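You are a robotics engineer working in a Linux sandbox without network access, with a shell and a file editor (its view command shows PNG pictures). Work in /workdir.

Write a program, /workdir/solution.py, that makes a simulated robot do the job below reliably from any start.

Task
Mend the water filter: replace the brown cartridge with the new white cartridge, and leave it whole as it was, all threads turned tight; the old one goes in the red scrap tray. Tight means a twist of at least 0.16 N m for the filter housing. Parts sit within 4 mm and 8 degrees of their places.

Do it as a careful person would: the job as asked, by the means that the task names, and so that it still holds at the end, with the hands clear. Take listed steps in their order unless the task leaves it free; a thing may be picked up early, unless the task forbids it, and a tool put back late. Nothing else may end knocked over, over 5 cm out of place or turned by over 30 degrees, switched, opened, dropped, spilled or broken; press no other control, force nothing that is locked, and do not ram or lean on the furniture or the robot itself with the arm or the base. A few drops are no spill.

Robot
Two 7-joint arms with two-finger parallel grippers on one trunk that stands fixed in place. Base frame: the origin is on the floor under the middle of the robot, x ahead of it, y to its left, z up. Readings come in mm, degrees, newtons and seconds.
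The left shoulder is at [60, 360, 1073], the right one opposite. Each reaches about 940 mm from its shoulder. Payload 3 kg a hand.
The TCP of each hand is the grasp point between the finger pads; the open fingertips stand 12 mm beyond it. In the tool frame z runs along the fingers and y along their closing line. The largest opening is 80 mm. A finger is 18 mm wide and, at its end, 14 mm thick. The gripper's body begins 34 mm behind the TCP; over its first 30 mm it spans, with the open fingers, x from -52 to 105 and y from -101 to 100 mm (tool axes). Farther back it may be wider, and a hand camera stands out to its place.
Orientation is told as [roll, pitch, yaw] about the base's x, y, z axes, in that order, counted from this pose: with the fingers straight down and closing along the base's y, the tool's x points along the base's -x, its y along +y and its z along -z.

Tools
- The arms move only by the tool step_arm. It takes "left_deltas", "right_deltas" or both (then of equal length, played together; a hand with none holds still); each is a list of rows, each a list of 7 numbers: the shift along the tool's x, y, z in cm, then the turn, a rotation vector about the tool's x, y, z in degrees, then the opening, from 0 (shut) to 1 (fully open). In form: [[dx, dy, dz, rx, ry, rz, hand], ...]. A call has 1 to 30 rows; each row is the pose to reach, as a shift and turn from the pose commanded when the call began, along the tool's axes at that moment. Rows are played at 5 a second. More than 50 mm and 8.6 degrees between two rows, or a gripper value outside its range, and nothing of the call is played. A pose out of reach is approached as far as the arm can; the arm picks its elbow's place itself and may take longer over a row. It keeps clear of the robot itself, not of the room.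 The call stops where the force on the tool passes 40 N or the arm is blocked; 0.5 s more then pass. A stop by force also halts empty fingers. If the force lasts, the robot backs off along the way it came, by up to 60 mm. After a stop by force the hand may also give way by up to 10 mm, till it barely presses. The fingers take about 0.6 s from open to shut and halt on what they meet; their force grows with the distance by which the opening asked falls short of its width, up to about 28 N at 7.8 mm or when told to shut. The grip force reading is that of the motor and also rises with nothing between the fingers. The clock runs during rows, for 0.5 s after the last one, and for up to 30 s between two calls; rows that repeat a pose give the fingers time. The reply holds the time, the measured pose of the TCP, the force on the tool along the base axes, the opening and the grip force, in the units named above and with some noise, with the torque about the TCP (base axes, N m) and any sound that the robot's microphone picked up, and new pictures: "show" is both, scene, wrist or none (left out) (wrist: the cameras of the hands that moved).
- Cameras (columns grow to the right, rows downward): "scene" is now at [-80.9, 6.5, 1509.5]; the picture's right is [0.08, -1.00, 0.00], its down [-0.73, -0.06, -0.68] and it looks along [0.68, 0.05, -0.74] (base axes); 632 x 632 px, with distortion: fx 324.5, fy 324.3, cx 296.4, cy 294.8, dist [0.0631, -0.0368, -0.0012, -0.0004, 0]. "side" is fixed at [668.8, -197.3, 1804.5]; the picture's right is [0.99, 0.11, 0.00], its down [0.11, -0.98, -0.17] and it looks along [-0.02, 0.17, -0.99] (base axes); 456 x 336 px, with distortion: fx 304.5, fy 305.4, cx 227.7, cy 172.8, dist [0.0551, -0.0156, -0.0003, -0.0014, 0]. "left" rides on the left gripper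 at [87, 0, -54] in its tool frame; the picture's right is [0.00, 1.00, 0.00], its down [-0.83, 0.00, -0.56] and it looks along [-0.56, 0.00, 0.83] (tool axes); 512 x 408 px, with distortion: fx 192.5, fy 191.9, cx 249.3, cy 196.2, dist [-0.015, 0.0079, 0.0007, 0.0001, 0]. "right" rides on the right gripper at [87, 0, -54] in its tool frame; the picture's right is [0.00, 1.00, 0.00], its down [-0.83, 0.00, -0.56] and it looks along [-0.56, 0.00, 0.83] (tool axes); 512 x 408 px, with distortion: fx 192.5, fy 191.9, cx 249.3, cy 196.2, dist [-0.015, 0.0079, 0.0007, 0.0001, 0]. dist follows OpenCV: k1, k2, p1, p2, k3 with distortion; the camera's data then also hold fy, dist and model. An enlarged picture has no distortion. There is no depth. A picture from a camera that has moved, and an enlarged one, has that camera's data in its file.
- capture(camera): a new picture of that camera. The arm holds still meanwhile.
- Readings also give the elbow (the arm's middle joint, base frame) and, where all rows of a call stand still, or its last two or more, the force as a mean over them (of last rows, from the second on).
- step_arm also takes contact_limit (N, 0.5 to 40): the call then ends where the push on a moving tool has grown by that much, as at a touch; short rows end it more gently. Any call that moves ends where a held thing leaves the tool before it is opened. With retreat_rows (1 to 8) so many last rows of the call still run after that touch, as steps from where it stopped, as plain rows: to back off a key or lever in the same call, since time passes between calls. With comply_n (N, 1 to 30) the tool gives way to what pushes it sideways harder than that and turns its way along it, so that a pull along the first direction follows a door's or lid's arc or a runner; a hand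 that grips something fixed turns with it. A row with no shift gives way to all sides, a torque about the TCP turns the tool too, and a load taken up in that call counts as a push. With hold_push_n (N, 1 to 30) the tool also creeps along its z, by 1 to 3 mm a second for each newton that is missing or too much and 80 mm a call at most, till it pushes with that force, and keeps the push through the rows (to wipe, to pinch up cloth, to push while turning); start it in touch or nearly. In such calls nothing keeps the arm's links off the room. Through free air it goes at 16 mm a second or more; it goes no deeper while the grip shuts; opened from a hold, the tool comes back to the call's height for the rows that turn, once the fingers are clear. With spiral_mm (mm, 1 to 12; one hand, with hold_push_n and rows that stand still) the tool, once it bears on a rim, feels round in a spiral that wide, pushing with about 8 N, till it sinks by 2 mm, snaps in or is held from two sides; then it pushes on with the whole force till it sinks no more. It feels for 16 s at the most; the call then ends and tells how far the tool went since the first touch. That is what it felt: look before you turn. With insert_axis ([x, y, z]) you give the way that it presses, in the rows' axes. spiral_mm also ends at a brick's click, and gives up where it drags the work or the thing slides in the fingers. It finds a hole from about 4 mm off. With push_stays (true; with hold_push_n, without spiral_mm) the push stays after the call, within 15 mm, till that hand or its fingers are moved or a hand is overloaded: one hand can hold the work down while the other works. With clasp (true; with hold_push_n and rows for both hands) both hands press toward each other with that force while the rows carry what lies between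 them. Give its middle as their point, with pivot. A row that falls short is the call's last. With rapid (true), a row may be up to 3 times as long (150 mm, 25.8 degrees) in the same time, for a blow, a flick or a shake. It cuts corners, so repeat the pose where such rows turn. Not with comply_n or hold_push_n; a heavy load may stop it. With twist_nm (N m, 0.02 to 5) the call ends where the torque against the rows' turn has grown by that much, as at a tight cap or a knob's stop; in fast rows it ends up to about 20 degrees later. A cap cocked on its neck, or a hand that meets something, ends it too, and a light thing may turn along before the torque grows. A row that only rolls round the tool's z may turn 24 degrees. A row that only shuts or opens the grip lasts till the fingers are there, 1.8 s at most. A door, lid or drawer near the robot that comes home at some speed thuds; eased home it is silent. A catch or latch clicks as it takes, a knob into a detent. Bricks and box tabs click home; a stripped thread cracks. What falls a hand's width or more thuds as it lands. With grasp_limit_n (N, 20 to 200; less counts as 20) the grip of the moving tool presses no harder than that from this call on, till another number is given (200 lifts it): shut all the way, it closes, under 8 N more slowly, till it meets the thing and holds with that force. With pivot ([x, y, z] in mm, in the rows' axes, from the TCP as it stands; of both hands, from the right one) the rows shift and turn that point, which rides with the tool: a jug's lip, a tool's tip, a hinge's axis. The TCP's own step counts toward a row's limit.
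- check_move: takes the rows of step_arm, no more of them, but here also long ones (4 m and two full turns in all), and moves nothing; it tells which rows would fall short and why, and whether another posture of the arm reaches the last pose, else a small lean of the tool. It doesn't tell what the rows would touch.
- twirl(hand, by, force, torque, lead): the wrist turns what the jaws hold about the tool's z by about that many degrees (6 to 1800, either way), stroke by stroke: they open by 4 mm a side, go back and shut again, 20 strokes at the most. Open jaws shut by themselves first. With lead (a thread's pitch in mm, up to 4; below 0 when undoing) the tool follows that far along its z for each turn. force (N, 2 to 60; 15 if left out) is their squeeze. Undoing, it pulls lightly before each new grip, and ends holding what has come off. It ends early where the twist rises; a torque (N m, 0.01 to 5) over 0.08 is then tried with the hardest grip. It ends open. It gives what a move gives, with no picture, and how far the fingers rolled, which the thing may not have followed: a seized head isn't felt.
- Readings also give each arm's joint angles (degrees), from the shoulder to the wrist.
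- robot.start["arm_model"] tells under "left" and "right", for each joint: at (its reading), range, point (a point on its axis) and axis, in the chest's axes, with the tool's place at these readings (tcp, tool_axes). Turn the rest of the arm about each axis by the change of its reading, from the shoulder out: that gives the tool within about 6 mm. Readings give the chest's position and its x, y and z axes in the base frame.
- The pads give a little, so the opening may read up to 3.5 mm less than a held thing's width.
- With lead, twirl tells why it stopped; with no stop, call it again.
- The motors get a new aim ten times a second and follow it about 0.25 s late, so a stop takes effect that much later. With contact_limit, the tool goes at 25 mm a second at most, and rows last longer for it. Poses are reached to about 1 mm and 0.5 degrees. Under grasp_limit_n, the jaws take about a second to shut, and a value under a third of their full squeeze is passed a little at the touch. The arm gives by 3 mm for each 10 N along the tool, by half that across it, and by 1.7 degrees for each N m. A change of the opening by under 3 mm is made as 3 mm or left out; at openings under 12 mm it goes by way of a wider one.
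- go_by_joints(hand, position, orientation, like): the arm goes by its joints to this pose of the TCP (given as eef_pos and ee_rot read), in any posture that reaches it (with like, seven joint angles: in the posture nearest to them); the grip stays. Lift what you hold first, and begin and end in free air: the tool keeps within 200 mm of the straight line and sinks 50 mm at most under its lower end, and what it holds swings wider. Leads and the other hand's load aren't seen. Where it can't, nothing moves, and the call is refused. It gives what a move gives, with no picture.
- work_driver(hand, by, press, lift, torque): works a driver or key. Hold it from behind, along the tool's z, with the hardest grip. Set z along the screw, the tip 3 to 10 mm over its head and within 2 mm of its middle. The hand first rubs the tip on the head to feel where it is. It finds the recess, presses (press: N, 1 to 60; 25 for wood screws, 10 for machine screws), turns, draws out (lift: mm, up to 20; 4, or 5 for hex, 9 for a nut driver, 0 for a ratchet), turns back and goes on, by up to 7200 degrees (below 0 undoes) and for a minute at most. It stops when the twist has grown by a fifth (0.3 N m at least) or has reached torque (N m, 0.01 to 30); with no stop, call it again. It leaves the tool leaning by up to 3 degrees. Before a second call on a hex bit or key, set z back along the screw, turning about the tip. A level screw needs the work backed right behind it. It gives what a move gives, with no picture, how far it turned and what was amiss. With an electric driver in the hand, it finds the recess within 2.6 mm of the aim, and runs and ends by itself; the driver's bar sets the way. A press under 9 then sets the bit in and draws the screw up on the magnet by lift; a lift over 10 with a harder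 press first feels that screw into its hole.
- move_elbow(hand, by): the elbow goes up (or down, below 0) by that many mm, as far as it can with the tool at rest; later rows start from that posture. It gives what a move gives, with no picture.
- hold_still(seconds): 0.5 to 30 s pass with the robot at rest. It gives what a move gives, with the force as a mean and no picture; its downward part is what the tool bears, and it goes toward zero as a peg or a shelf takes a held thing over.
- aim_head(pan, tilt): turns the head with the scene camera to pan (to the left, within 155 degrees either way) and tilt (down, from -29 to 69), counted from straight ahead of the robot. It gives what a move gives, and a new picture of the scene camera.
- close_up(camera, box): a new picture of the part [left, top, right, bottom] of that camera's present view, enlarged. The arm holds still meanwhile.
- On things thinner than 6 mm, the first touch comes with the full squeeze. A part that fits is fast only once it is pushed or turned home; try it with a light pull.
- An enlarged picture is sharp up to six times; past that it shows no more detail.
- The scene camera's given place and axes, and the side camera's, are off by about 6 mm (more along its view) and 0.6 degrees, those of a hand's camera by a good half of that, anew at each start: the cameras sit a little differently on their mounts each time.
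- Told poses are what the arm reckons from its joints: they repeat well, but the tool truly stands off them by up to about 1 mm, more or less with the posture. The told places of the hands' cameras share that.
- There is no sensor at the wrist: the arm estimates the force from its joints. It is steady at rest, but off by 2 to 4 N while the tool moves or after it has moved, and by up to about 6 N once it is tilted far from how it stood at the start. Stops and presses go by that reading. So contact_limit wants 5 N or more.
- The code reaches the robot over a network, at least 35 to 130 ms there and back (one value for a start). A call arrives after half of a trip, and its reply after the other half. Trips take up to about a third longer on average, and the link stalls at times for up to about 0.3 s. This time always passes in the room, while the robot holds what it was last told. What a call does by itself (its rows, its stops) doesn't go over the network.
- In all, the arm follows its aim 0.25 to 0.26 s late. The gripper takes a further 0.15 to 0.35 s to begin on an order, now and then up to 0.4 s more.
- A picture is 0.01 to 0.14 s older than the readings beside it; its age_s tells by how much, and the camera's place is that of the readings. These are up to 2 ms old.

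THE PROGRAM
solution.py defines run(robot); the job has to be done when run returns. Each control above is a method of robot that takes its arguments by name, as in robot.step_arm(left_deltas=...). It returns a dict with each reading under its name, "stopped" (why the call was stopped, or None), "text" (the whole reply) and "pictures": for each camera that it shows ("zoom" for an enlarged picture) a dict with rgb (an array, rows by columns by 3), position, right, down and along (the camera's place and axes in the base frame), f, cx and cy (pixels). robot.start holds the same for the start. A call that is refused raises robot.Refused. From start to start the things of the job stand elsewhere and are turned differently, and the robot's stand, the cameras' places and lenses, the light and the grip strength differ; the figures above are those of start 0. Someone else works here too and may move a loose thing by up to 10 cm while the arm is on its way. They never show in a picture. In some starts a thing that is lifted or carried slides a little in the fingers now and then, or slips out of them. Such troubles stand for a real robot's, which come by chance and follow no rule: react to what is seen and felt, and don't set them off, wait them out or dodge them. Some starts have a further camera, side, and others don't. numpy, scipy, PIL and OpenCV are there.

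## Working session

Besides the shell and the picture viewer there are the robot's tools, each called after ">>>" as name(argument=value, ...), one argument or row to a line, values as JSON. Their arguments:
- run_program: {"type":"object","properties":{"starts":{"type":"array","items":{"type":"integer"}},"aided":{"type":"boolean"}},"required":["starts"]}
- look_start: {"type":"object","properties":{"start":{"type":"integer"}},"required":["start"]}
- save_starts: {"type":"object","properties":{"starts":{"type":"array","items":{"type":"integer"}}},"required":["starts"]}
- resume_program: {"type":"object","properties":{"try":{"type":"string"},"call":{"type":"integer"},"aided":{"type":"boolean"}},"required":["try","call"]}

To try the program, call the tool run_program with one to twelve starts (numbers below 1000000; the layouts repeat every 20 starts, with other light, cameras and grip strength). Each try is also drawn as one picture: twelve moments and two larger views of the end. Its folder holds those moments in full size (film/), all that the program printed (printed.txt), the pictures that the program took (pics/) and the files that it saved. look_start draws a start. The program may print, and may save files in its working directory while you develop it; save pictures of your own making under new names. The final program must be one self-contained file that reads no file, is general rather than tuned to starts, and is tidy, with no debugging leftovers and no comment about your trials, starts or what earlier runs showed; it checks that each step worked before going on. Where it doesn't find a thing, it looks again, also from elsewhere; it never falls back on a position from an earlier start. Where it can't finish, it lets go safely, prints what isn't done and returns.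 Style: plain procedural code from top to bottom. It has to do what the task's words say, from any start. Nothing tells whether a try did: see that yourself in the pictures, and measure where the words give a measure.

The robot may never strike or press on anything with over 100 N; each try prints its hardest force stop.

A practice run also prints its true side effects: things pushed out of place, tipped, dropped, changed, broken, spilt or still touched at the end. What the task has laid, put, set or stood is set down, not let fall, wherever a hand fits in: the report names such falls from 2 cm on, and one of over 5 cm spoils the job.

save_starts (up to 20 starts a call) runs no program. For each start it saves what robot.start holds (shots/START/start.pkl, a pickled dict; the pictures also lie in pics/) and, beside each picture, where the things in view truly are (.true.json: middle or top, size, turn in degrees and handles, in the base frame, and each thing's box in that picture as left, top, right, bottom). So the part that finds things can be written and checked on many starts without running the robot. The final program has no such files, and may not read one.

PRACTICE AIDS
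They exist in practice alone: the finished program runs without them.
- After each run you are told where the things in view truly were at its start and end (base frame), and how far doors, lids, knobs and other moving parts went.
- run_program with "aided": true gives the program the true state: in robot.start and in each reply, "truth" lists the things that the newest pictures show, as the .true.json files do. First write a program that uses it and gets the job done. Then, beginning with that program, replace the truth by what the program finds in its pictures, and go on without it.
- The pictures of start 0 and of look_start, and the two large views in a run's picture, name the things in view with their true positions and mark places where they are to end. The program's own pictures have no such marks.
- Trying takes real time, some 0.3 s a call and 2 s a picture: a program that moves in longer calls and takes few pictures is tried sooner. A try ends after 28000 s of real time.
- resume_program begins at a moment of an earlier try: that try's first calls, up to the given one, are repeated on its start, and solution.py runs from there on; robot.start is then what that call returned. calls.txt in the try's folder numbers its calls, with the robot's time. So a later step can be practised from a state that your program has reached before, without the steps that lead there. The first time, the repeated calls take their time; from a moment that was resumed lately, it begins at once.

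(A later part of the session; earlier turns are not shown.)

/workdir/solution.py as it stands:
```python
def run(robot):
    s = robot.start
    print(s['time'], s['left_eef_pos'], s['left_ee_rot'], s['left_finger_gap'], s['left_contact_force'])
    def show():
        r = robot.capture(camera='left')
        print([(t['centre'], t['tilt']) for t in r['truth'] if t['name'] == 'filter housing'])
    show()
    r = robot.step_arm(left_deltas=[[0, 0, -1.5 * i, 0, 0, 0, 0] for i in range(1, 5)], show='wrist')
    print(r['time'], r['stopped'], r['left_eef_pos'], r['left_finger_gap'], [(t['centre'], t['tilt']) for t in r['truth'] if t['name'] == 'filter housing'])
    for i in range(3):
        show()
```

```bash
cd /workdir && ls && cat build.sh && wc -l p1_vision.py p2_motion.py p3_job.py && cat p2_motion.py
```

```text
build.sh
dev.py
devwrap.py
dims.py
dims2.py
e1.py
e2.py
e3.py
e4.py
e5.py
e6.py
e7.py
e8.py
fault0.py
fault1.py
fault2.py
final_v1.py
final_v2.py
lg.sh
lib0.py
mk.sh
mont.py
p1_vision.py
p2_motion.py
p2_old.py
p3_job.py
p3_old.py
pics
rect.py
runs
shots
solution.py
start0
stats.py
survey.py
t1.py
t10.py
t11.py
t12.py
t13.py
t14.py
t15.py
t16.py
t17.py
t18.py
t19.py
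t2.py
t20.py
t21.py
t22.py
t3.py
t4.py
t5.py
t6.py
t7.py
t8.py
t9.py
x_el.py
x_strip.py
#!/bin/bash
cd /workdir
if [ "$1" = dev ]; then cat p1_vision.py p2_motion.py p3_job.py devwrap.py $2 > solution.py; else cat p1_vision.py p2_motion.py p3_job.py > solution.py; fi
python -c "import solution" && rm -f log.txt
  347 p1_vision.py
  434 p2_motion.py
  316 p3_job.py
 1097 total


# ---- Moving, finding and handling ----

DOWNWARD = np.diag([-1.0, 1.0, -1.0])
SIDES = {'left': 1.0, 'right': -1.0}
MIDDLE_YAW = {'left': -90.0, 'right': 50.0}  # the middle of each wrist's range
OPEN = 80.0
HOVER = 50.0  # how far over a part the hand looks at it
HIGH = 1030.0  # the height from which the hand looks round
SLANT = 35.0  # a part that leans more counts as lying, and is gripped at this slant
# Points on the fingers, the gripper's body and the wrist, in the axes of the tool.
HAND = np.vstack([grid([-10, 10], [-58, 58], [-20, 12]), grid(np.linspace(-52, 105, 7), span(100, 25), [-34, -64]),
                  grid(span(60, 30), span(60, 30), [-120, -180, -240])])


class Trouble(Exception):
    """A step did not work out."""


def ask(rig, control, **arguments):
    """Calls a control of the robot and keeps its readings."""
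    reply = getattr(rig['robot'], control)(**arguments)
    rig['now'].update(reply)
    return reply


def tool_pose(rig, hand):
    turn = Rotation.from_euler('xyz', rig['now'][hand + '_ee_rot'], degrees=True)
    return np.array(rig['now'][hand + '_eef_pos'], float), turn.as_matrix() @ DOWNWARD


def upright(yaw):
    """The tool's axes with the fingers straight down."""
    return turned([0, 0, yaw]) @ DOWNWARD


def heading(direction):
    return np.degrees(np.arctan2(direction[1], direction[0]))


def at_height(point, height):
    return np.array([point[0], point[1], height], float)


def apart(a, b):
    """The distance as seen from above."""
    return np.linalg.norm((a - b)[..., :2], axis=-1)


def standing(part, top):
    """A thing in the room: its form, the middle of its top, its axis, and if it has to be looked for."""
    return {'part': part, 'top': top, 'up': UP, 'lost': False}


def foot_of(thing):
    return thing['top'] - thing['part']['length'] * thing['up']


def seat(rig):
    """The middle of the filter's collar, where the cartridge and the housing sit."""
    return rig['things']['collar']['top']


def note_seat(rig, thing):
    """Takes the filter's place from a part that sits on it."""
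    rig['things']['collar'] = standing(COLLAR, at_height(foot_of(thing), SEAT))


def on_filter(thing):
    """Tells if a part stands at the height of the filter's seat."""
    return lean(thing['up']) < SLANT and SEAT - 6 < foot_of(thing)[2] < SEAT + 30


def load_of(rig, hand):
    """The part that a hand holds, as it stands in the room."""
    held = rig['held'][hand]
    place, axes = tool_pose(rig, hand)
    return {'part': held['part'], 'top': place + axes @ held['top'], 'up': axes @ held['up']}


def spare_reach(hand, place):
    """How much farther out the hand could go, with its fingers straight down."""
    return 88 + np.sqrt(719 ** 2 - (place[..., 2] - 866) ** 2) - apart(place, np.array([60, 360 * SIDES[hand], 0]))


def play(rig, hand, rows, **options):
    """Plays rows given in mm and degrees. Gives why they were stopped, or None."""
    deltas = [[float(v) for v in (*np.divide(row[:3], 10), *row[3:], rig['opening'][hand] / OPEN)] for row in rows]
    reply = ask(rig, 'step_arm', **{hand + '_deltas': deltas}, **options)
    held, gap, stopped = rig['held'][hand], reply[hand + '_finger_gap'], reply['stopped']
    if held and (gap < held['part']['width'] - 7 or 'left the tool' in (stopped or '')):
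        let_go(rig, hand, lost=True)
        raise Trouble('the %s slipped out' % held['name'])
    return stopped


def set_opening(rig, hand, opening):
    if min(opening, OPEN) != rig['opening'][hand]:
        rig['opening'][hand] = min(opening, OPEN)
        play(rig, hand, np.zeros((2, 6)))


def let_go(rig, hand, lost=False):
    """Opens the hand and notes where its load is left. A stopper counts as a part of the cartridge that it is in."""
    name, load = rig['held'][hand]['name'], load_of(rig, hand)
    rig['held'][hand] = None
    if load['part'] is not STOPPER:
        rig['things'][name] = dict(load, lost=lost)
    set_opening(rig, hand, load['part']['width'] + 28)


def move(rig, hand, place, axes, step=30.0, **options):
    """Goes straight toward a pose, step mm a row. Gives why it was stopped, or None."""
    for _ in range(4):
        start, start_axes = tool_pose(rig, hand)
        way = np.append((place - start) @ start_axes, Rotation.from_matrix(start_axes.T @ axes).as_rotvec(degrees=True))
        count = int(np.ceil(max(1, np.linalg.norm(way[:3]) / step, np.linalg.norm(way[3:]) / 8)))
        stopped = play(rig, hand, [way * i / count for i in range(1, min(count, 30) + 1)], **options)
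        if stopped or count <= 30:
            break
    return stopped


def reach(rig, hand, place, axes, within=5.0, **options):
    """Goes straight to a pose and makes sure that it got there."""
    for _ in range(3):
        if move(rig, hand, place, axes, **options):
            raise Trouble('the %s hand met something' % hand)
        now, now_axes = tool_pose(rig, hand)
        off = np.linalg.norm(now - place)
        if off < within:
            break
    if off > within + 4 or np.linalg.norm(now_axes - axes) > 0.02 * (within + 4):
        raise Trouble('the %s hand does not reach' % hand)


def obstacles(rig):
    """What is on the table, as round columns: their highest points and their radii."""
    base = [(0, 0, 62), (50, 0, 62), (0, 27, 29), (85, 99, 15), (115, 99, 15), (145, 99, 15)]
    found = [(seat(rig) + out * rig['tap'] + height * UP, radius) for out, height, radius in base]
    for thing in rig['things'].values():
        part, up = thing['part'], thing['up']
        rise = part['radius'] * np.linalg.norm(up[:2])
        for along in (20 if part is PLUGGED else 0, -0.5 * part['length'], -part['length']):
            found.append((thing['top'] + along * up + rise * UP, part['radius']))
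    return np.array([point for point, _ in found]), np.array([radius for _, radius in found])


def safe_level(rig, hand, start, end):
    """The height of the TCP at which an upright hand and its load pass over everything between two places."""
    points, radii = obstacles(rig)
    way = (end - start)[:2]
    along = np.clip((points - start)[:, :2] @ way / max(way @ way, 1.0), 0, 1)
    gaps = apart(points, start + along[:, None] * (end - start)) - radii
    needs = [(70, 30), (135, -16)]
    held = rig['held'][hand]
    if held:
        needs.append((held['part']['radius'] + 25, foot_of(held)[2] + 24))
    return max(points[gaps < width, 2].max(initial=SEAT + 5) + over for width, over in needs)


def go_over(rig, hand, place, axes, within=5.0):
    """Goes up, across and down to a pose, turning the way that the wrist allows."""
    start, start_axes = tool_pose(rig, hand)
    slanted = max(lean(-start_axes[:, 2]), lean(-axes[:, 2])) > 20
    level = max(safe_level(rig, hand, start, place), HIGH if slanted else 0)
    if not slanted and spare_reach(hand, place) < -10:
        raise Trouble('the %s hand does not reach' % hand)
    if start[2] < level - 6:
        reach(rig, hand, at_height(start, level), start_axes, step=20)
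    first, last = ((heading(-a[:, 0]) - MIDDLE_YAW[hand] + 180) % 360 for a in (start_axes, axes))
    if abs(first - last) > 150:
        reach(rig, hand, tool_pose(rig, hand)[0], upright(MIDDLE_YAW[hand]))
    care = {'contact_limit': 15} if slanted else {}
    if place[2] < level - 6:
        reach(rig, hand, at_height(place, level), axes, **care)
    reach(rig, hand, place, axes, within, **care)


def rest(rig, hand):
    """Takes a hand up and aside, out of the other's way and the head's view; so far ahead that the elbow stays in."""
    aside = seat(rig)[1] + (290 if hand == 'left' else -390)
    go_over(rig, hand, np.array([560, aside, 1150]), upright(0), 20)


def grip_pose(thing, yaw):
    """The hand's pose round a part: along its axis or, if it lies, slanting, with the camera toward its foot."""
    up = thing['up']
    tilt = turned(unit(np.cross(UP, up)) * min(lean(up), SLANT))
    if lean(up) > SLANT:
        return thing['top'] - 18 * up + 5 * UP, tilt @ upright(heading(up))
    return thing['top'] - thing['part']['depth'] * up, tilt @ upright(yaw)


def standing_pose(rig, hand, foot, yaw):
    """The hand's pose in which its load is upright with its foot at this place."""
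    held = rig['held'][hand]
    axes = Rotation.align_vectors([UP], [upright(yaw) @ held['up']])[0].as_matrix() @ upright(yaw)
    return foot - axes @ foot_of(held), axes


def free_yaw(rig, pose_at, yaws=range(-90, 61, 15)):
    """The turn at which a hand in pose_at(turn) keeps farthest from the things round it."""
    points, radii = obstacles(rig)

    def room(yaw):
        place, axes = pose_at(yaw)
        hand = (place + HAND @ axes.T)[:, None]
        gaps = np.maximum(apart(hand, points) - radii, hand[..., 2] - points[:, 2] + 10)
        return gaps[:, apart(points, place) > 30].min(initial=18) - 0.02 * abs(yaw)

    return max(yaws, key=room)


def note_lens(rig, camera, picture):
    """Keeps a camera's optics; for a hand's camera in the axes of the tool."""
    view = make_view(picture)
    place, axes = tool_pose(rig, camera) if camera in SIDES else (np.zeros(3), np.eye(3))
    rig['lens'][camera] = {'eye': (view['eye'] - place) @ axes, 'axes': axes.T @ view['axes'], 'f': view['f'],
                           'centre': view['centre'], 'size': view['rgb'].shape[1::-1]}


def enlarged(rig, camera, points, margin):
    """An enlarged picture that takes in these points, with a margin in mm."""
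    points = (np.reshape(points, (-1, 1, 3)) + margin * np.vstack([np.eye(3), -np.eye(3)])).reshape(-1, 3)
    if camera in SIDES:
        place, axes = tool_pose(rig, camera)
        points = (points - place) @ axes
    lens = rig['lens'][camera]
    uv, size = pixels(lens, points), np.array(lens['size'])
    box = [*np.clip(uv.min(0), 0, size - 60), *np.clip(uv.max(0), 60, size)]
    return ask(rig, 'close_up', camera=camera, box=[int(v) for v in box])['pictures']['zoom']


def look(rig, camera, points, margin):
    return make_view(enlarged(rig, camera, points, margin), rig['mount'][camera])


def look_wide(rig, hand):
    return make_view(ask(rig, 'capture', camera=hand)['pictures'][hand], rig['mount'][hand])


def survey(rig):
    """The head's view of all the table that the hands can reach."""
    return look(rig, 'scene', [(620, -500, TABLE), (620, 640, TABLE), (330, 0, TABLE), (850, 0, 950)], 0)


def measure(rig, hand, thing):
    """Looks closely where a part is, if it leans and, of a cartridge, if the stopper is in it. Tells if it is there."""
    part, guess, up = thing['part'], thing['top'], thing['up']
    lies = lean(up) > SLANT
    view = look(rig, hand, [guess, foot_of(thing)] if lies else guess, 55)
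    found = []
    for form in (CARTRIDGE, PLUGGED) if part is CARTRIDGE or part is PLUGGED else (part,):
        fits = [] if lies else [fit_standing(view, form, guess, 14, 0 if form is COLLAR else 5)]
        if lies or fits[0][2] < 0.6 and form is not COLLAR:
            fits.append(fit_free(view, form, guess if lies else fits[0][0], up))
        top, axis, share = plainest(fits)
        score = pose_scores(view, form, top[None], axis[None], 1)[0]
        if share > 0.45 and score > 0.27:
            found.append((score + 0.2 * (form is PLUGGED), {'part': form, 'top': top, 'up': axis}))
    if found:
        thing.update(max(found, key=lambda entry: entry[0])[1])
    return bool(found)


def seek(rig, thing, view, near, half):
    """Looks for a part, standing or lying, on the table or on the filter's base round a place. Tells if it shows."""
    part = thing['part']
    if part is COLLAR:
        thing['top'], rig['tap'] = find_base(view, near, 110, heading(rig['tap']) + span(30, 5))
        return True
    spots = at_height(near, 0) + grid(span(half, 5), span(half, 5), [SEAT, TABLE + 2])
    for other in rig['things'].values():
        if other is not thing and other['part']['radius'] == part['radius']:
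            spots = spots[apart(spots, (other['top'] + foot_of(other)) / 2) > 38]
    top, up, score = search_anyhow(view, part, spots)
    foot = top - part['length'] * up
    if part is CARTRIDGE and apart(top, near) < apart(foot, near) - 1:
        top, up = foot, -up  # Its ends look alike, and it has fallen away from where it stood.
    if score > 0.27:
        thing.update(top=top, up=up)
    return score > 0.27


def close_in(rig, hand, thing, yaw, over):
    """Goes over a part until it is seen right under the hand or its load. Gives the hand's turn, or None."""
    for _ in range(3):
        guess = thing['top']
        if rig['held'][hand]:
            turn = yaw or 0
            go_over(rig, hand, *standing_pose(rig, hand, guess + over * UP, turn))
        else:
            turn = free_yaw(rig, lambda yaw: grip_pose(thing, yaw)) if yaw is None else yaw
            place, axes = grip_pose(thing, turn)
            go_over(rig, hand, place - (thing['part']['depth'] + over) * axes[:, 2], axes)
        if not measure(rig, hand, thing):
            return None
        if apart(thing['top'], guess) < 6:
            return turn
    return None


def locate(rig, hand, name, yaw=None, over=HOVER):
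    """Finds a part: where it was, else from high over that place, else with the head. Gives the hand's turn."""
    thing = rig['things'][name]
    last = dict(thing)
    try:
        turn = None if last['lost'] else close_in(rig, hand, thing, yaw, over)
        for with_head, side in ((False, 0), (False, -90), (True, 0)):
            if turn is None:
                thing.update(last)
                if with_head:
                    ask(rig, 'move_elbow', hand=hand, by=100)
                    rest(rig, hand)
                    seek(rig, thing, survey(rig), last['top'], 380)
                near = thing['top']
                go_over(rig, hand, at_height(near, max(HIGH, safe_level(rig, hand, near, near))), upright(side), 30)
                if seek(rig, thing, look(rig, hand, at_height(near, 810), 190), near, 170):
                    turn = close_in(rig, hand, thing, yaw, over)
        if turn is None:
            raise Trouble('the %s is not to be found' % name)
    except Trouble:
        thing.update(last, lost=True)
        raise
    if on_filter(thing) and not last['lost']:
        note_seat(rig, thing)
    thing['lost'] = False
    return turn


def calibrate(rig, hand, name, height):
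    """Finds how a hand's camera sits on its mount, by three looks at a part whose top is at this height."""
    thing = rig['things'][name]
    for _ in range(3):
        locate(rig, hand, name, 0)
        pictures = []
        for yaw in (0, 60, -60):
            reach(rig, hand, thing['top'] + 43 * UP, upright(yaw))
            pictures.append(enlarged(rig, hand, thing['top'], 55))
        mount, top, misfit = fit_mount(pictures, thing['part'], at_height(thing['top'], height))
        if misfit < 1.0:
            rig['mount'][hand], thing['top'] = mount, top
            return
    raise Trouble('the views of the %s camera do not agree' % hand)


def grip(rig, hand, name, thing):
    """Shuts the hand on a part and checks that it is between the pads."""
    part = thing['part']
    set_opening(rig, hand, 0.0)
    if abs(rig['now'][hand + '_finger_gap'] - part['width']) > 4:
        set_opening(rig, hand, part['width'] + 28)
        raise Trouble('the grip missed the %s' % name)
    place, axes = tool_pose(rig, hand)
    rig['held'][hand] = {'name': name, 'part': part, 'top': (thing['top'] - place) @ axes, 'up': thing['up'] @ axes}
    rig['things'].pop(name, None)


def pick(rig, hand, name, thing, yaw):
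    """From over a part, goes down round it and grips it."""
    place, axes = grip_pose(thing, yaw)
    set_opening(rig, hand, thing['part']['width'] + 34)
    reach(rig, hand, place - (thing['part']['depth'] + 22) * axes[:, 2], axes, 0.6)
    reach(rig, hand, place, axes, 0.6, step=5, contact_limit=10)
    grip(rig, hand, name, thing)


def measure_hold(rig, hand):
    """Looks how the load sits in the fingers. Gives the middle of its foot."""
    load = load_of(rig, hand)
    place, axes = tool_pose(rig, hand)
    view = look(rig, hand, [load['top'], foot_of(load)], load['part']['radius'] + 14)
    top, up, share = fit_held(view, load['part'], load['top'], load['up'], place, axes[:, 1])
    if share > 0.35:
        rig['held'][hand].update(top=(top - place) @ axes, up=up @ axes)
    return foot_of(load_of(rig, hand))


def lift(rig, hand, height):
    """Draws the load up, setting it upright, until its foot is at this height, even if it slides on the way."""
    foot, yaw = foot_of(load_of(rig, hand)), rig['now'][hand + '_ee_rot'][2]
    for _ in range(3):
        reach(rig, hand, *standing_pose(rig, hand, at_height(foot, max(height, foot[2])), yaw), step=15)
        foot = measure_hold(rig, hand)
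        if foot[2] > height - 6:
            break


def set_down(rig, hand, foot, yaw, entry, slack):
    """Lowers the load from over the height entry until its foot rests at a place, give or take slack, and lets go.

    Where it comes to rest too high, as on a rim, it is raised a little and tried a little to each side.
    """
    height = entry + 14
    for aside in ((0, 0), (0, 0), (1.8, 0), (-1.8, 0), (0, 1.8), (0, -1.8)):
        place, axes = standing_pose(rig, hand, foot + (*aside, 0), yaw)
        reach(rig, hand, place + (height - foot[2]) * UP, axes, 0.5, step=15)
        touched = height > foot[2] + 12 and move(rig, hand, place + 9 * UP, axes, step=4, contact_limit=8)
        touched = touched or move(rig, hand, place - (9 + slack) * UP, axes, step=2, contact_limit=6)
        high = tool_pose(rig, hand)[0][2] - place[2]
        if abs(high) > slack:
            high = measure_hold(rig, hand)[2] - foot[2]
        if touched and abs(high) < slack:
            let_go(rig, hand)
            return
        height = foot[2] + high + 4
    reach(rig, hand, standing_pose(rig, hand, at_height(foot, entry + 24), yaw)[0], axes, step=10)
    raise Trouble('the %s does not go down into its place' % rig['held'][hand]['name'])


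def stand_up(rig, hand):
    """Turns a part that was gripped lying upright in the air, and stands it on the spot where it lay."""
    load = load_of(rig, hand)
    spot = rig['held'][hand].setdefault('spot', (load['top'] + foot_of(load)) / 2 - load['part']['radius'] * UP)
    yaw = free_yaw(rig, lambda yaw: standing_pose(rig, hand, spot, yaw), SIDES[hand] * np.arange(-30, 61, 15))
    go_over(rig, hand, *standing_pose(rig, hand, spot + 70 * UP, yaw))
    measure_hold(rig, hand)
    set_down(rig, hand, spot, yaw, spot[2] + 20, 12)


def take(rig, hand, name, height, yaw=None):
    """Picks a part up, standing it up first if it lies, and lifts its foot to this height."""
    for _ in range(3):
        if not rig['held'][hand]:
            turn = locate(rig, hand, name) if yaw is None else yaw
            pick(rig, hand, name, rig['things'][name], turn)
        if lean(-rig['held'][hand]['up']) < SLANT and 'spot' not in rig['held'][hand]:
            lift(rig, hand, height)
            return
        stand_up(rig, hand)
        yaw = None
    raise Trouble('the %s does not stay upright' % name)
```

```bash
cd /workdir && cat p3_job.py
```

```text
# ---- The job ----

PITCH = 3.0  # of the housing's thread
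THREAD = 3 * 360.0  # the turn from tight to free
STROKE = 168.0  # the turn in one grip
STROKE_YAWS = (-120.0, 48.0)  # the hand's turns at which a stroke begins: to undo, to do up
GIVE = 1.7  # of the wrist, in degrees for each N m
OVER_FILTER = 115 + 19 + 22  # over the seat, with room to spare above the cartridge and its stopper
TRIES = 5  # for each step


def find_things(rig):
    """Finds the filter and the new cartridge with the head, and sets the left hand's camera right on the filter."""
    for pan, tilt in ((0, 45), (12, 52), (-12, 40)):
        note_lens(rig, 'scene', ask(rig, 'aim_head', pan=pan, tilt=tilt)['pictures']['scene'])
        view = survey(rig)
        housing, housing_score = search_standing(view, HOUSING, np.array([620, 60, SEAT + 141]), (300, 560))
        white, white_score = search_standing(view, CARTRIDGE, np.array([620, 60, TRAY_FLOOR + 115]), (300, 560))
        if housing_score > 0.24 and white_score > 0.35:
            break
        for hand, side in SIDES.items():
            reach(rig, hand, np.array([560, 300 * side, 1200]), upright(0), 30)
    else:
        raise Trouble('the filter and the new cartridge are not both to be seen')
    housing = fit_standing(view, HOUSING, housing, 4)[0]
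    things = rig['things'] = {'housing': standing(HOUSING, housing), 'new cartridge': standing(CARTRIDGE, white)}
    note_seat(rig, things['housing'])
    rig['tap'] = find_base(view, seat(rig))[1]
    rest(rig, 'right')
    calibrate(rig, 'left', 'housing', SEAT + 141)
    note_seat(rig, things['housing'])
    rig['shut height'] = things['housing']['top'][2]
    error = things['housing']['top'] - housing
    if np.linalg.norm(error) < 35:
        rig['mount']['scene'][:3] += error @ view['axes']
        things['new cartridge']['top'] += at_height(error, 0)


def turn_housing(rig, by, step, **options):
    """Turns the held housing, inward for by > 0, along its thread. Gives how far the hand went."""
    before = tool_pose(rig, 'left')[1]
    angles = np.linspace(0, by, int(np.ceil(abs(by) / step)) + 1)[1:]
    still = [0] * 3 if 'hold_push_n' in options else []
    play(rig, 'left', [(0, 0, PITCH * a / 360, 0, 0, a) for a in [*still, *angles]], **options)
    return Rotation.from_matrix(before.T @ tool_pose(rig, 'left')[1]).as_rotvec(degrees=True)[2]


def grip_housing_again(rig, out, yaw):
    """Opens, rolls back to yaw and grips the housing, which is undone by the angle out."""
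    let_go(rig, 'left')
    back = rig['now']['left_ee_rot'][2] - yaw
    if abs(back) > 1:
        play(rig, 'left', [(0, 0, 0, 0, 0, a) for a in np.linspace(0, back, int(np.ceil(abs(back) / 23.9)) + 1)[1:]])
    housing = standing(HOUSING, at_height(seat(rig), rig['shut height'] + PITCH * np.clip(out, 0, THREAD) / 360))
    reach(rig, 'left', *grip_pose(housing, yaw), 0.6)
    grip(rig, 'left', 'housing', housing)


def undone_by(rig):
    """By about how many degrees the housing is undone, going by its height."""
    return (rig['things']['housing']['top'][2] - rig['shut height']) * 360 / PITCH


def break_loose(rig):
    """Undoes the tight part of the thread slowly, pressing down so that the base stays put. Gives the angle undone."""
    rig['tap'] = find_base(look(rig, 'scene', seat(rig), 180), seat(rig))[1]
    for push in (15, 28):
        went = turn_housing(rig, -48, 2, hold_push_n=push)
        tap = find_base(look(rig, 'scene', seat(rig), 180), seat(rig))[1]
        base_turn = (heading(tap) - heading(rig['tap'])) % 360
        if not 10 < base_turn < 55:
            return -went
        turn_housing(rig, base_turn, 3)
        grip_housing_again(rig, 0, STROKE_YAWS[0])
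    raise Trouble('the base turns with the housing')


def unscrew(rig, yaw):
    """Turns the housing on the filter until a light pull lifts it."""
    out = undone_by(rig)
    pick(rig, 'left', 'housing', rig['things']['housing'], yaw)
    if out < 180:
        out = break_loose(rig)
    for stroke in range(12):
        if out > THREAD + 30 or stroke == 0 and out > THREAD - 180:
            place, axes = tool_pose(rig, 'left')
            if not move(rig, 'left', place - 12 * axes[:, 2], axes, step=1.2, contact_limit=7):
                return
        grip_housing_again(rig, out, STROKE_YAWS[0])
        out -= turn_housing(rig, -STROKE, 24)
    raise Trouble('the housing does not come off')


def take_housing(rig):
    """Takes the housing up from wherever it is; from the filter it is unscrewed and drawn off over the cartridge."""
    things, yaw = rig['things'], None
    if not rig['held']['left']:
        yaw = locate(rig, 'left', 'housing', STROKE_YAWS[0] if on_filter(things['housing']) else None)
        if on_filter(things['housing']):
            things.setdefault('old cartridge', standing(PLUGGED, seat(rig) + 115 * UP))
            unscrew(rig, yaw)
    housing = load_of(rig, 'left') if rig['held']['left'] else things['housing']
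    take(rig, 'left', 'housing', SEAT + OVER_FILTER if apart(housing['top'], seat(rig)) < 50 else TABLE + 60, yaw)


def free_spot(rig, hand, lack):
    """A spot of bare table on a hand's side of the filter where the hand lacks no more room than this, or None."""
    points, room, from_sides = bare_table(survey(rig), seat(rig) + (0, 120 * SIDES[hand], 0))
    tops, radii = obstacles(rig)
    from_tall = (apart(points[:, None], tops) - radii)[:, tops[:, 2] > SEAT + 10].min(1)
    ahead, left = (points - seat(rig))[:, :2].T
    margin = np.min([room - 44, from_sides - 125, from_tall - 108, SIDES[hand] * left - 40 - np.clip(ahead, 0, 90),
                     spare_reach(hand, points + 310 * UP) - 10], axis=0)
    worth = np.minimum(margin, 22) - 0.08 * apart(points, seat(rig))
    good = (room >= 36) & (margin > -lack)
    return points[good][worth[good].argmax()] if good.any() else None


def park(rig, hand):
    """Stands the load on a free spot of the table. Gives the hand's turn."""
    spot = free_spot(rig, hand, 8) if apart(tool_pose(rig, hand)[0], seat(rig)) < 30 else None
    if spot is None:
        rest(rig, hand)
        spot = free_spot(rig, hand, 35)
    if spot is None:
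        raise Trouble('there is no free room on the table')
    yaw = free_yaw(rig, lambda yaw: standing_pose(rig, hand, spot, yaw))
    go_over(rig, hand, *standing_pose(rig, hand, spot + 60 * UP, yaw))
    measure_hold(rig, hand)
    set_down(rig, hand, spot, yaw, TABLE + 10, 3)
    return yaw


def open_filter(rig):
    """Takes the housing off and stands it on the table."""
    take_housing(rig)
    white = rig['things']['new cartridge']
    top, score = search_standing(survey(rig), CARTRIDGE, white['top'], (130, 130))
    if score > 0.35:
        white['top'] = top
    locate(rig, 'left', 'housing', park(rig, 'left'))
    if lean(rig['things']['housing']['up']) > 5:
        raise Trouble('the housing does not stand upright')


def move_stopper(rig):
    """Moves the stopper from the old cartridge into the new one."""
    old, new = rig['things']['old cartridge'], rig['things']['new cartridge']
    if not rig['held']['left']:
        yaw = locate(rig, 'left', 'old cartridge')
        if old['part'] is PLUGGED:
            pick(rig, 'left', 'stopper', dict(old, part=STOPPER, top=old['top'] + 18.6 * old['up']), yaw)
            old['part'] = CARTRIDGE
            lift(rig, 'left', old['top'][2] + 24)
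    if rig['held']['left']:
        yaw = locate(rig, 'left', 'new cartridge', free_yaw(rig, lambda yaw: grip_pose(new, yaw)), 28)
        measure_hold(rig, 'left')
        set_down(rig, 'left', new['top'] - 12 * UP, yaw, new['top'][2], 2.5)
        new['part'] = PLUGGED
    locate(rig, 'left', 'new cartridge')
    if new['part'] is not PLUGGED:
        raise Trouble('the stopper is not in the new cartridge')


def over_red_tray(rig, hand):
    """Brings the load over the red tray, wherever that stands now. Gives the middle of the tray's floor."""
    middle = find_red_tray(look_wide(rig, hand))
    for _ in range(4):
        if middle is None:
            rest(rig, hand)
            middle = find_red_tray(survey(rig))
        if middle is not None:
            go_over(rig, hand, *standing_pose(rig, hand, middle + 60 * UP, 0))
            guess, middle = middle, find_red_tray(look_wide(rig, hand))
            if middle is not None and apart(middle, guess) < 12:
                return middle
    raise Trouble('the red tray is not to be seen')


def scrap_old(rig):
    """Stands the old cartridge in the red tray."""
    rest(rig, 'left')
    if not rig['mount']['right'].any():
        calibrate(rig, 'right', 'old cartridge', SEAT + 115)
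    take(rig, 'right', 'old cartridge', SEAT + 120)
    middle = over_red_tray(rig, 'right')
    measure_hold(rig, 'right')
    set_down(rig, 'right', middle, 0, TRAY_FLOOR + 30, 8)
    locate(rig, 'right', 'old cartridge', 0)
    if apart(foot_of(rig['things']['old cartridge']), middle) > 30:
        raise Trouble('the old cartridge is not in the red tray')
    rest(rig, 'right')


def seat_new(rig):
    """Sets the new cartridge, with the stopper, on the spigot."""
    take(rig, 'left', 'new cartridge', SEAT + 52)
    for over in (115, 52):
        locate(rig, 'left', 'collar', 0, over)
    measure_hold(rig, 'left')
    goal = seat(rig)
    set_down(rig, 'left', goal, 0, SEAT + 27, 3)
    locate(rig, 'left', 'new cartridge', 0)
    new = rig['things']['new cartridge']
    if np.linalg.norm(new['top'] - 115 * UP - goal) > 4:
        rig['things']['collar']['top'] = goal
        raise Trouble('the new cartridge is not on its seat')
    if new['part'] is not PLUGGED:
        raise Trouble('the stopper is no longer in the new cartridge')


def put_housing_on(rig):
    """Sets the housing over the new cartridge, down on its thread."""
    take_housing(rig)
    locate(rig, 'left', 'collar', 0, OVER_FILTER)
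    rig['things']['new cartridge']['top'] = seat(rig) + 115 * UP
    measure_hold(rig, 'left')
    set_down(rig, 'left', seat(rig) + 9 * UP, 0, SEAT + 134, 2.5)


def tighten(rig, out):
    """Turns the held housing in, fast at first and then a little at a time. Gives the twist at which it is tight.

    A light press keeps the base from turning along. The twist is gauged both by the torque reading and by how
    far the wrist gives, less what these show while the thread runs free. It is tight at the hard stop, or where
    the twist stays well over what is asked.
    """
    gauge = []
    for _ in range(10):
        play(rig, 'left', [(0, 0, 3, 0, 0, 0)])
        left, lag = STROKE, 0.0
        if out > 75:
            went = turn_housing(rig, min(STROKE, out - 72), 24, twist_nm=0.45)
            left, out = left - went, out - went
        for _ in range(int(left / 3)):
            went = turn_housing(rig, 3, 3)
            lag, out = lag + 3 - went, out - went
            gauge.append((lag / GIVE + rig['now']['left_torque'][2]) / 2)
            twists = np.array(gauge) - np.clip(np.median(gauge[:8]), -0.1, 0.15)
            if twists[-2:].min() > 0.38 or twists[-7:-3].sum() > 4 * 0.26 or twists[-12:].sum() > 12 * 0.2:
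                return twists[-2:].mean()
        grip_housing_again(rig, out, STROKE_YAWS[1])
    raise Trouble('the housing does not get tight')


def screw_on(rig):
    """Screws the housing tight and checks that it is all the way down."""
    yaw = locate(rig, 'left', 'housing', STROKE_YAWS[1])
    housing, out = rig['things']['housing'], undone_by(rig)
    if not on_filter(housing) or lean(housing['up']) > 3 or out > THREAD + 360:
        rig['done'].discard(put_housing_on)
        raise Trouble('the housing does not sit on its thread')
    pick(rig, 'left', 'housing', housing, yaw)
    twist = tighten(rig, THREAD if out > THREAD - 150 else out - 100)
    let_go(rig, 'left')
    locate(rig, 'left', 'housing', rig['now']['left_ee_rot'][2])
    if undone_by(rig) > 180:
        rig['done'].discard(put_housing_on)
        raise Trouble('the housing binds before it is down')
    print('The housing is tight, at a twist of about %.2f N m.' % twist)


def clear_hands(rig):
    """Puts down what a hand may still hold, and takes both hands away."""
    for hand in SIDES:
        if rig['held'][hand]:
            park(rig, hand)
        rest(rig, hand)


STEPS = {find_things: 'find the filter and the new cartridge', open_filter: 'take the housing off',
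         move_stopper: 'move the stopper to the new cartridge', scrap_old: 'put the old cartridge in the red tray',
         seat_new: 'set the new cartridge on the filter', put_housing_on: 'put the housing back',
         screw_on: 'screw the housing tight', clear_hands: 'take the hands clear'}


def attempt(rig, step):
    """Tries a step. After trouble, a housing that sits on the filter is let go, so that it is never pulled at."""
    rig['tries'][step] += 1
    try:
        step(rig)
        rig['done'].add(step)
    except (Trouble, rig['robot'].Refused) as trouble:
        print('Could not %s: %s.' % (STEPS[step], trouble))
        held = rig['held']['left']
        if held and held['part'] is HOUSING:
            housing = load_of(rig, 'left')
            if on_filter(housing) and apart(foot_of(housing), seat(rig)) < 12:
                let_go(rig, 'left')


def work_through(rig):
    """Tries the first step that is not done, again and again, and says how the job ended."""
    for _ in range(len(STEPS) * TRIES):
        undone = [step for step in STEPS if step not in rig['done']]
        if not undone:
            print('The filter is mended.')
            return
        if rig['tries'][undone[0]] == TRIES:
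            break
        attempt(rig, undone[0])
    if rig['things']:
        attempt(rig, clear_hands)
    print('Not done: %s.' % '; '.join(what for step, what in STEPS.items() if step not in rig['done']))


def run(robot):
    rig = {'robot': robot, 'now': dict(robot.start), 'lens': {}, 'things': {},
           'done': set(), 'tries': dict.fromkeys(STEPS, 0),
           'mount': {camera: np.zeros(6) for camera in ('scene', 'left', 'right')},
           'opening': dict.fromkeys(SIDES, OPEN), 'held': dict.fromkeys(SIDES)}
    for hand in SIDES:
        note_lens(rig, hand, robot.start['pictures'][hand])
    work_through(rig)
```

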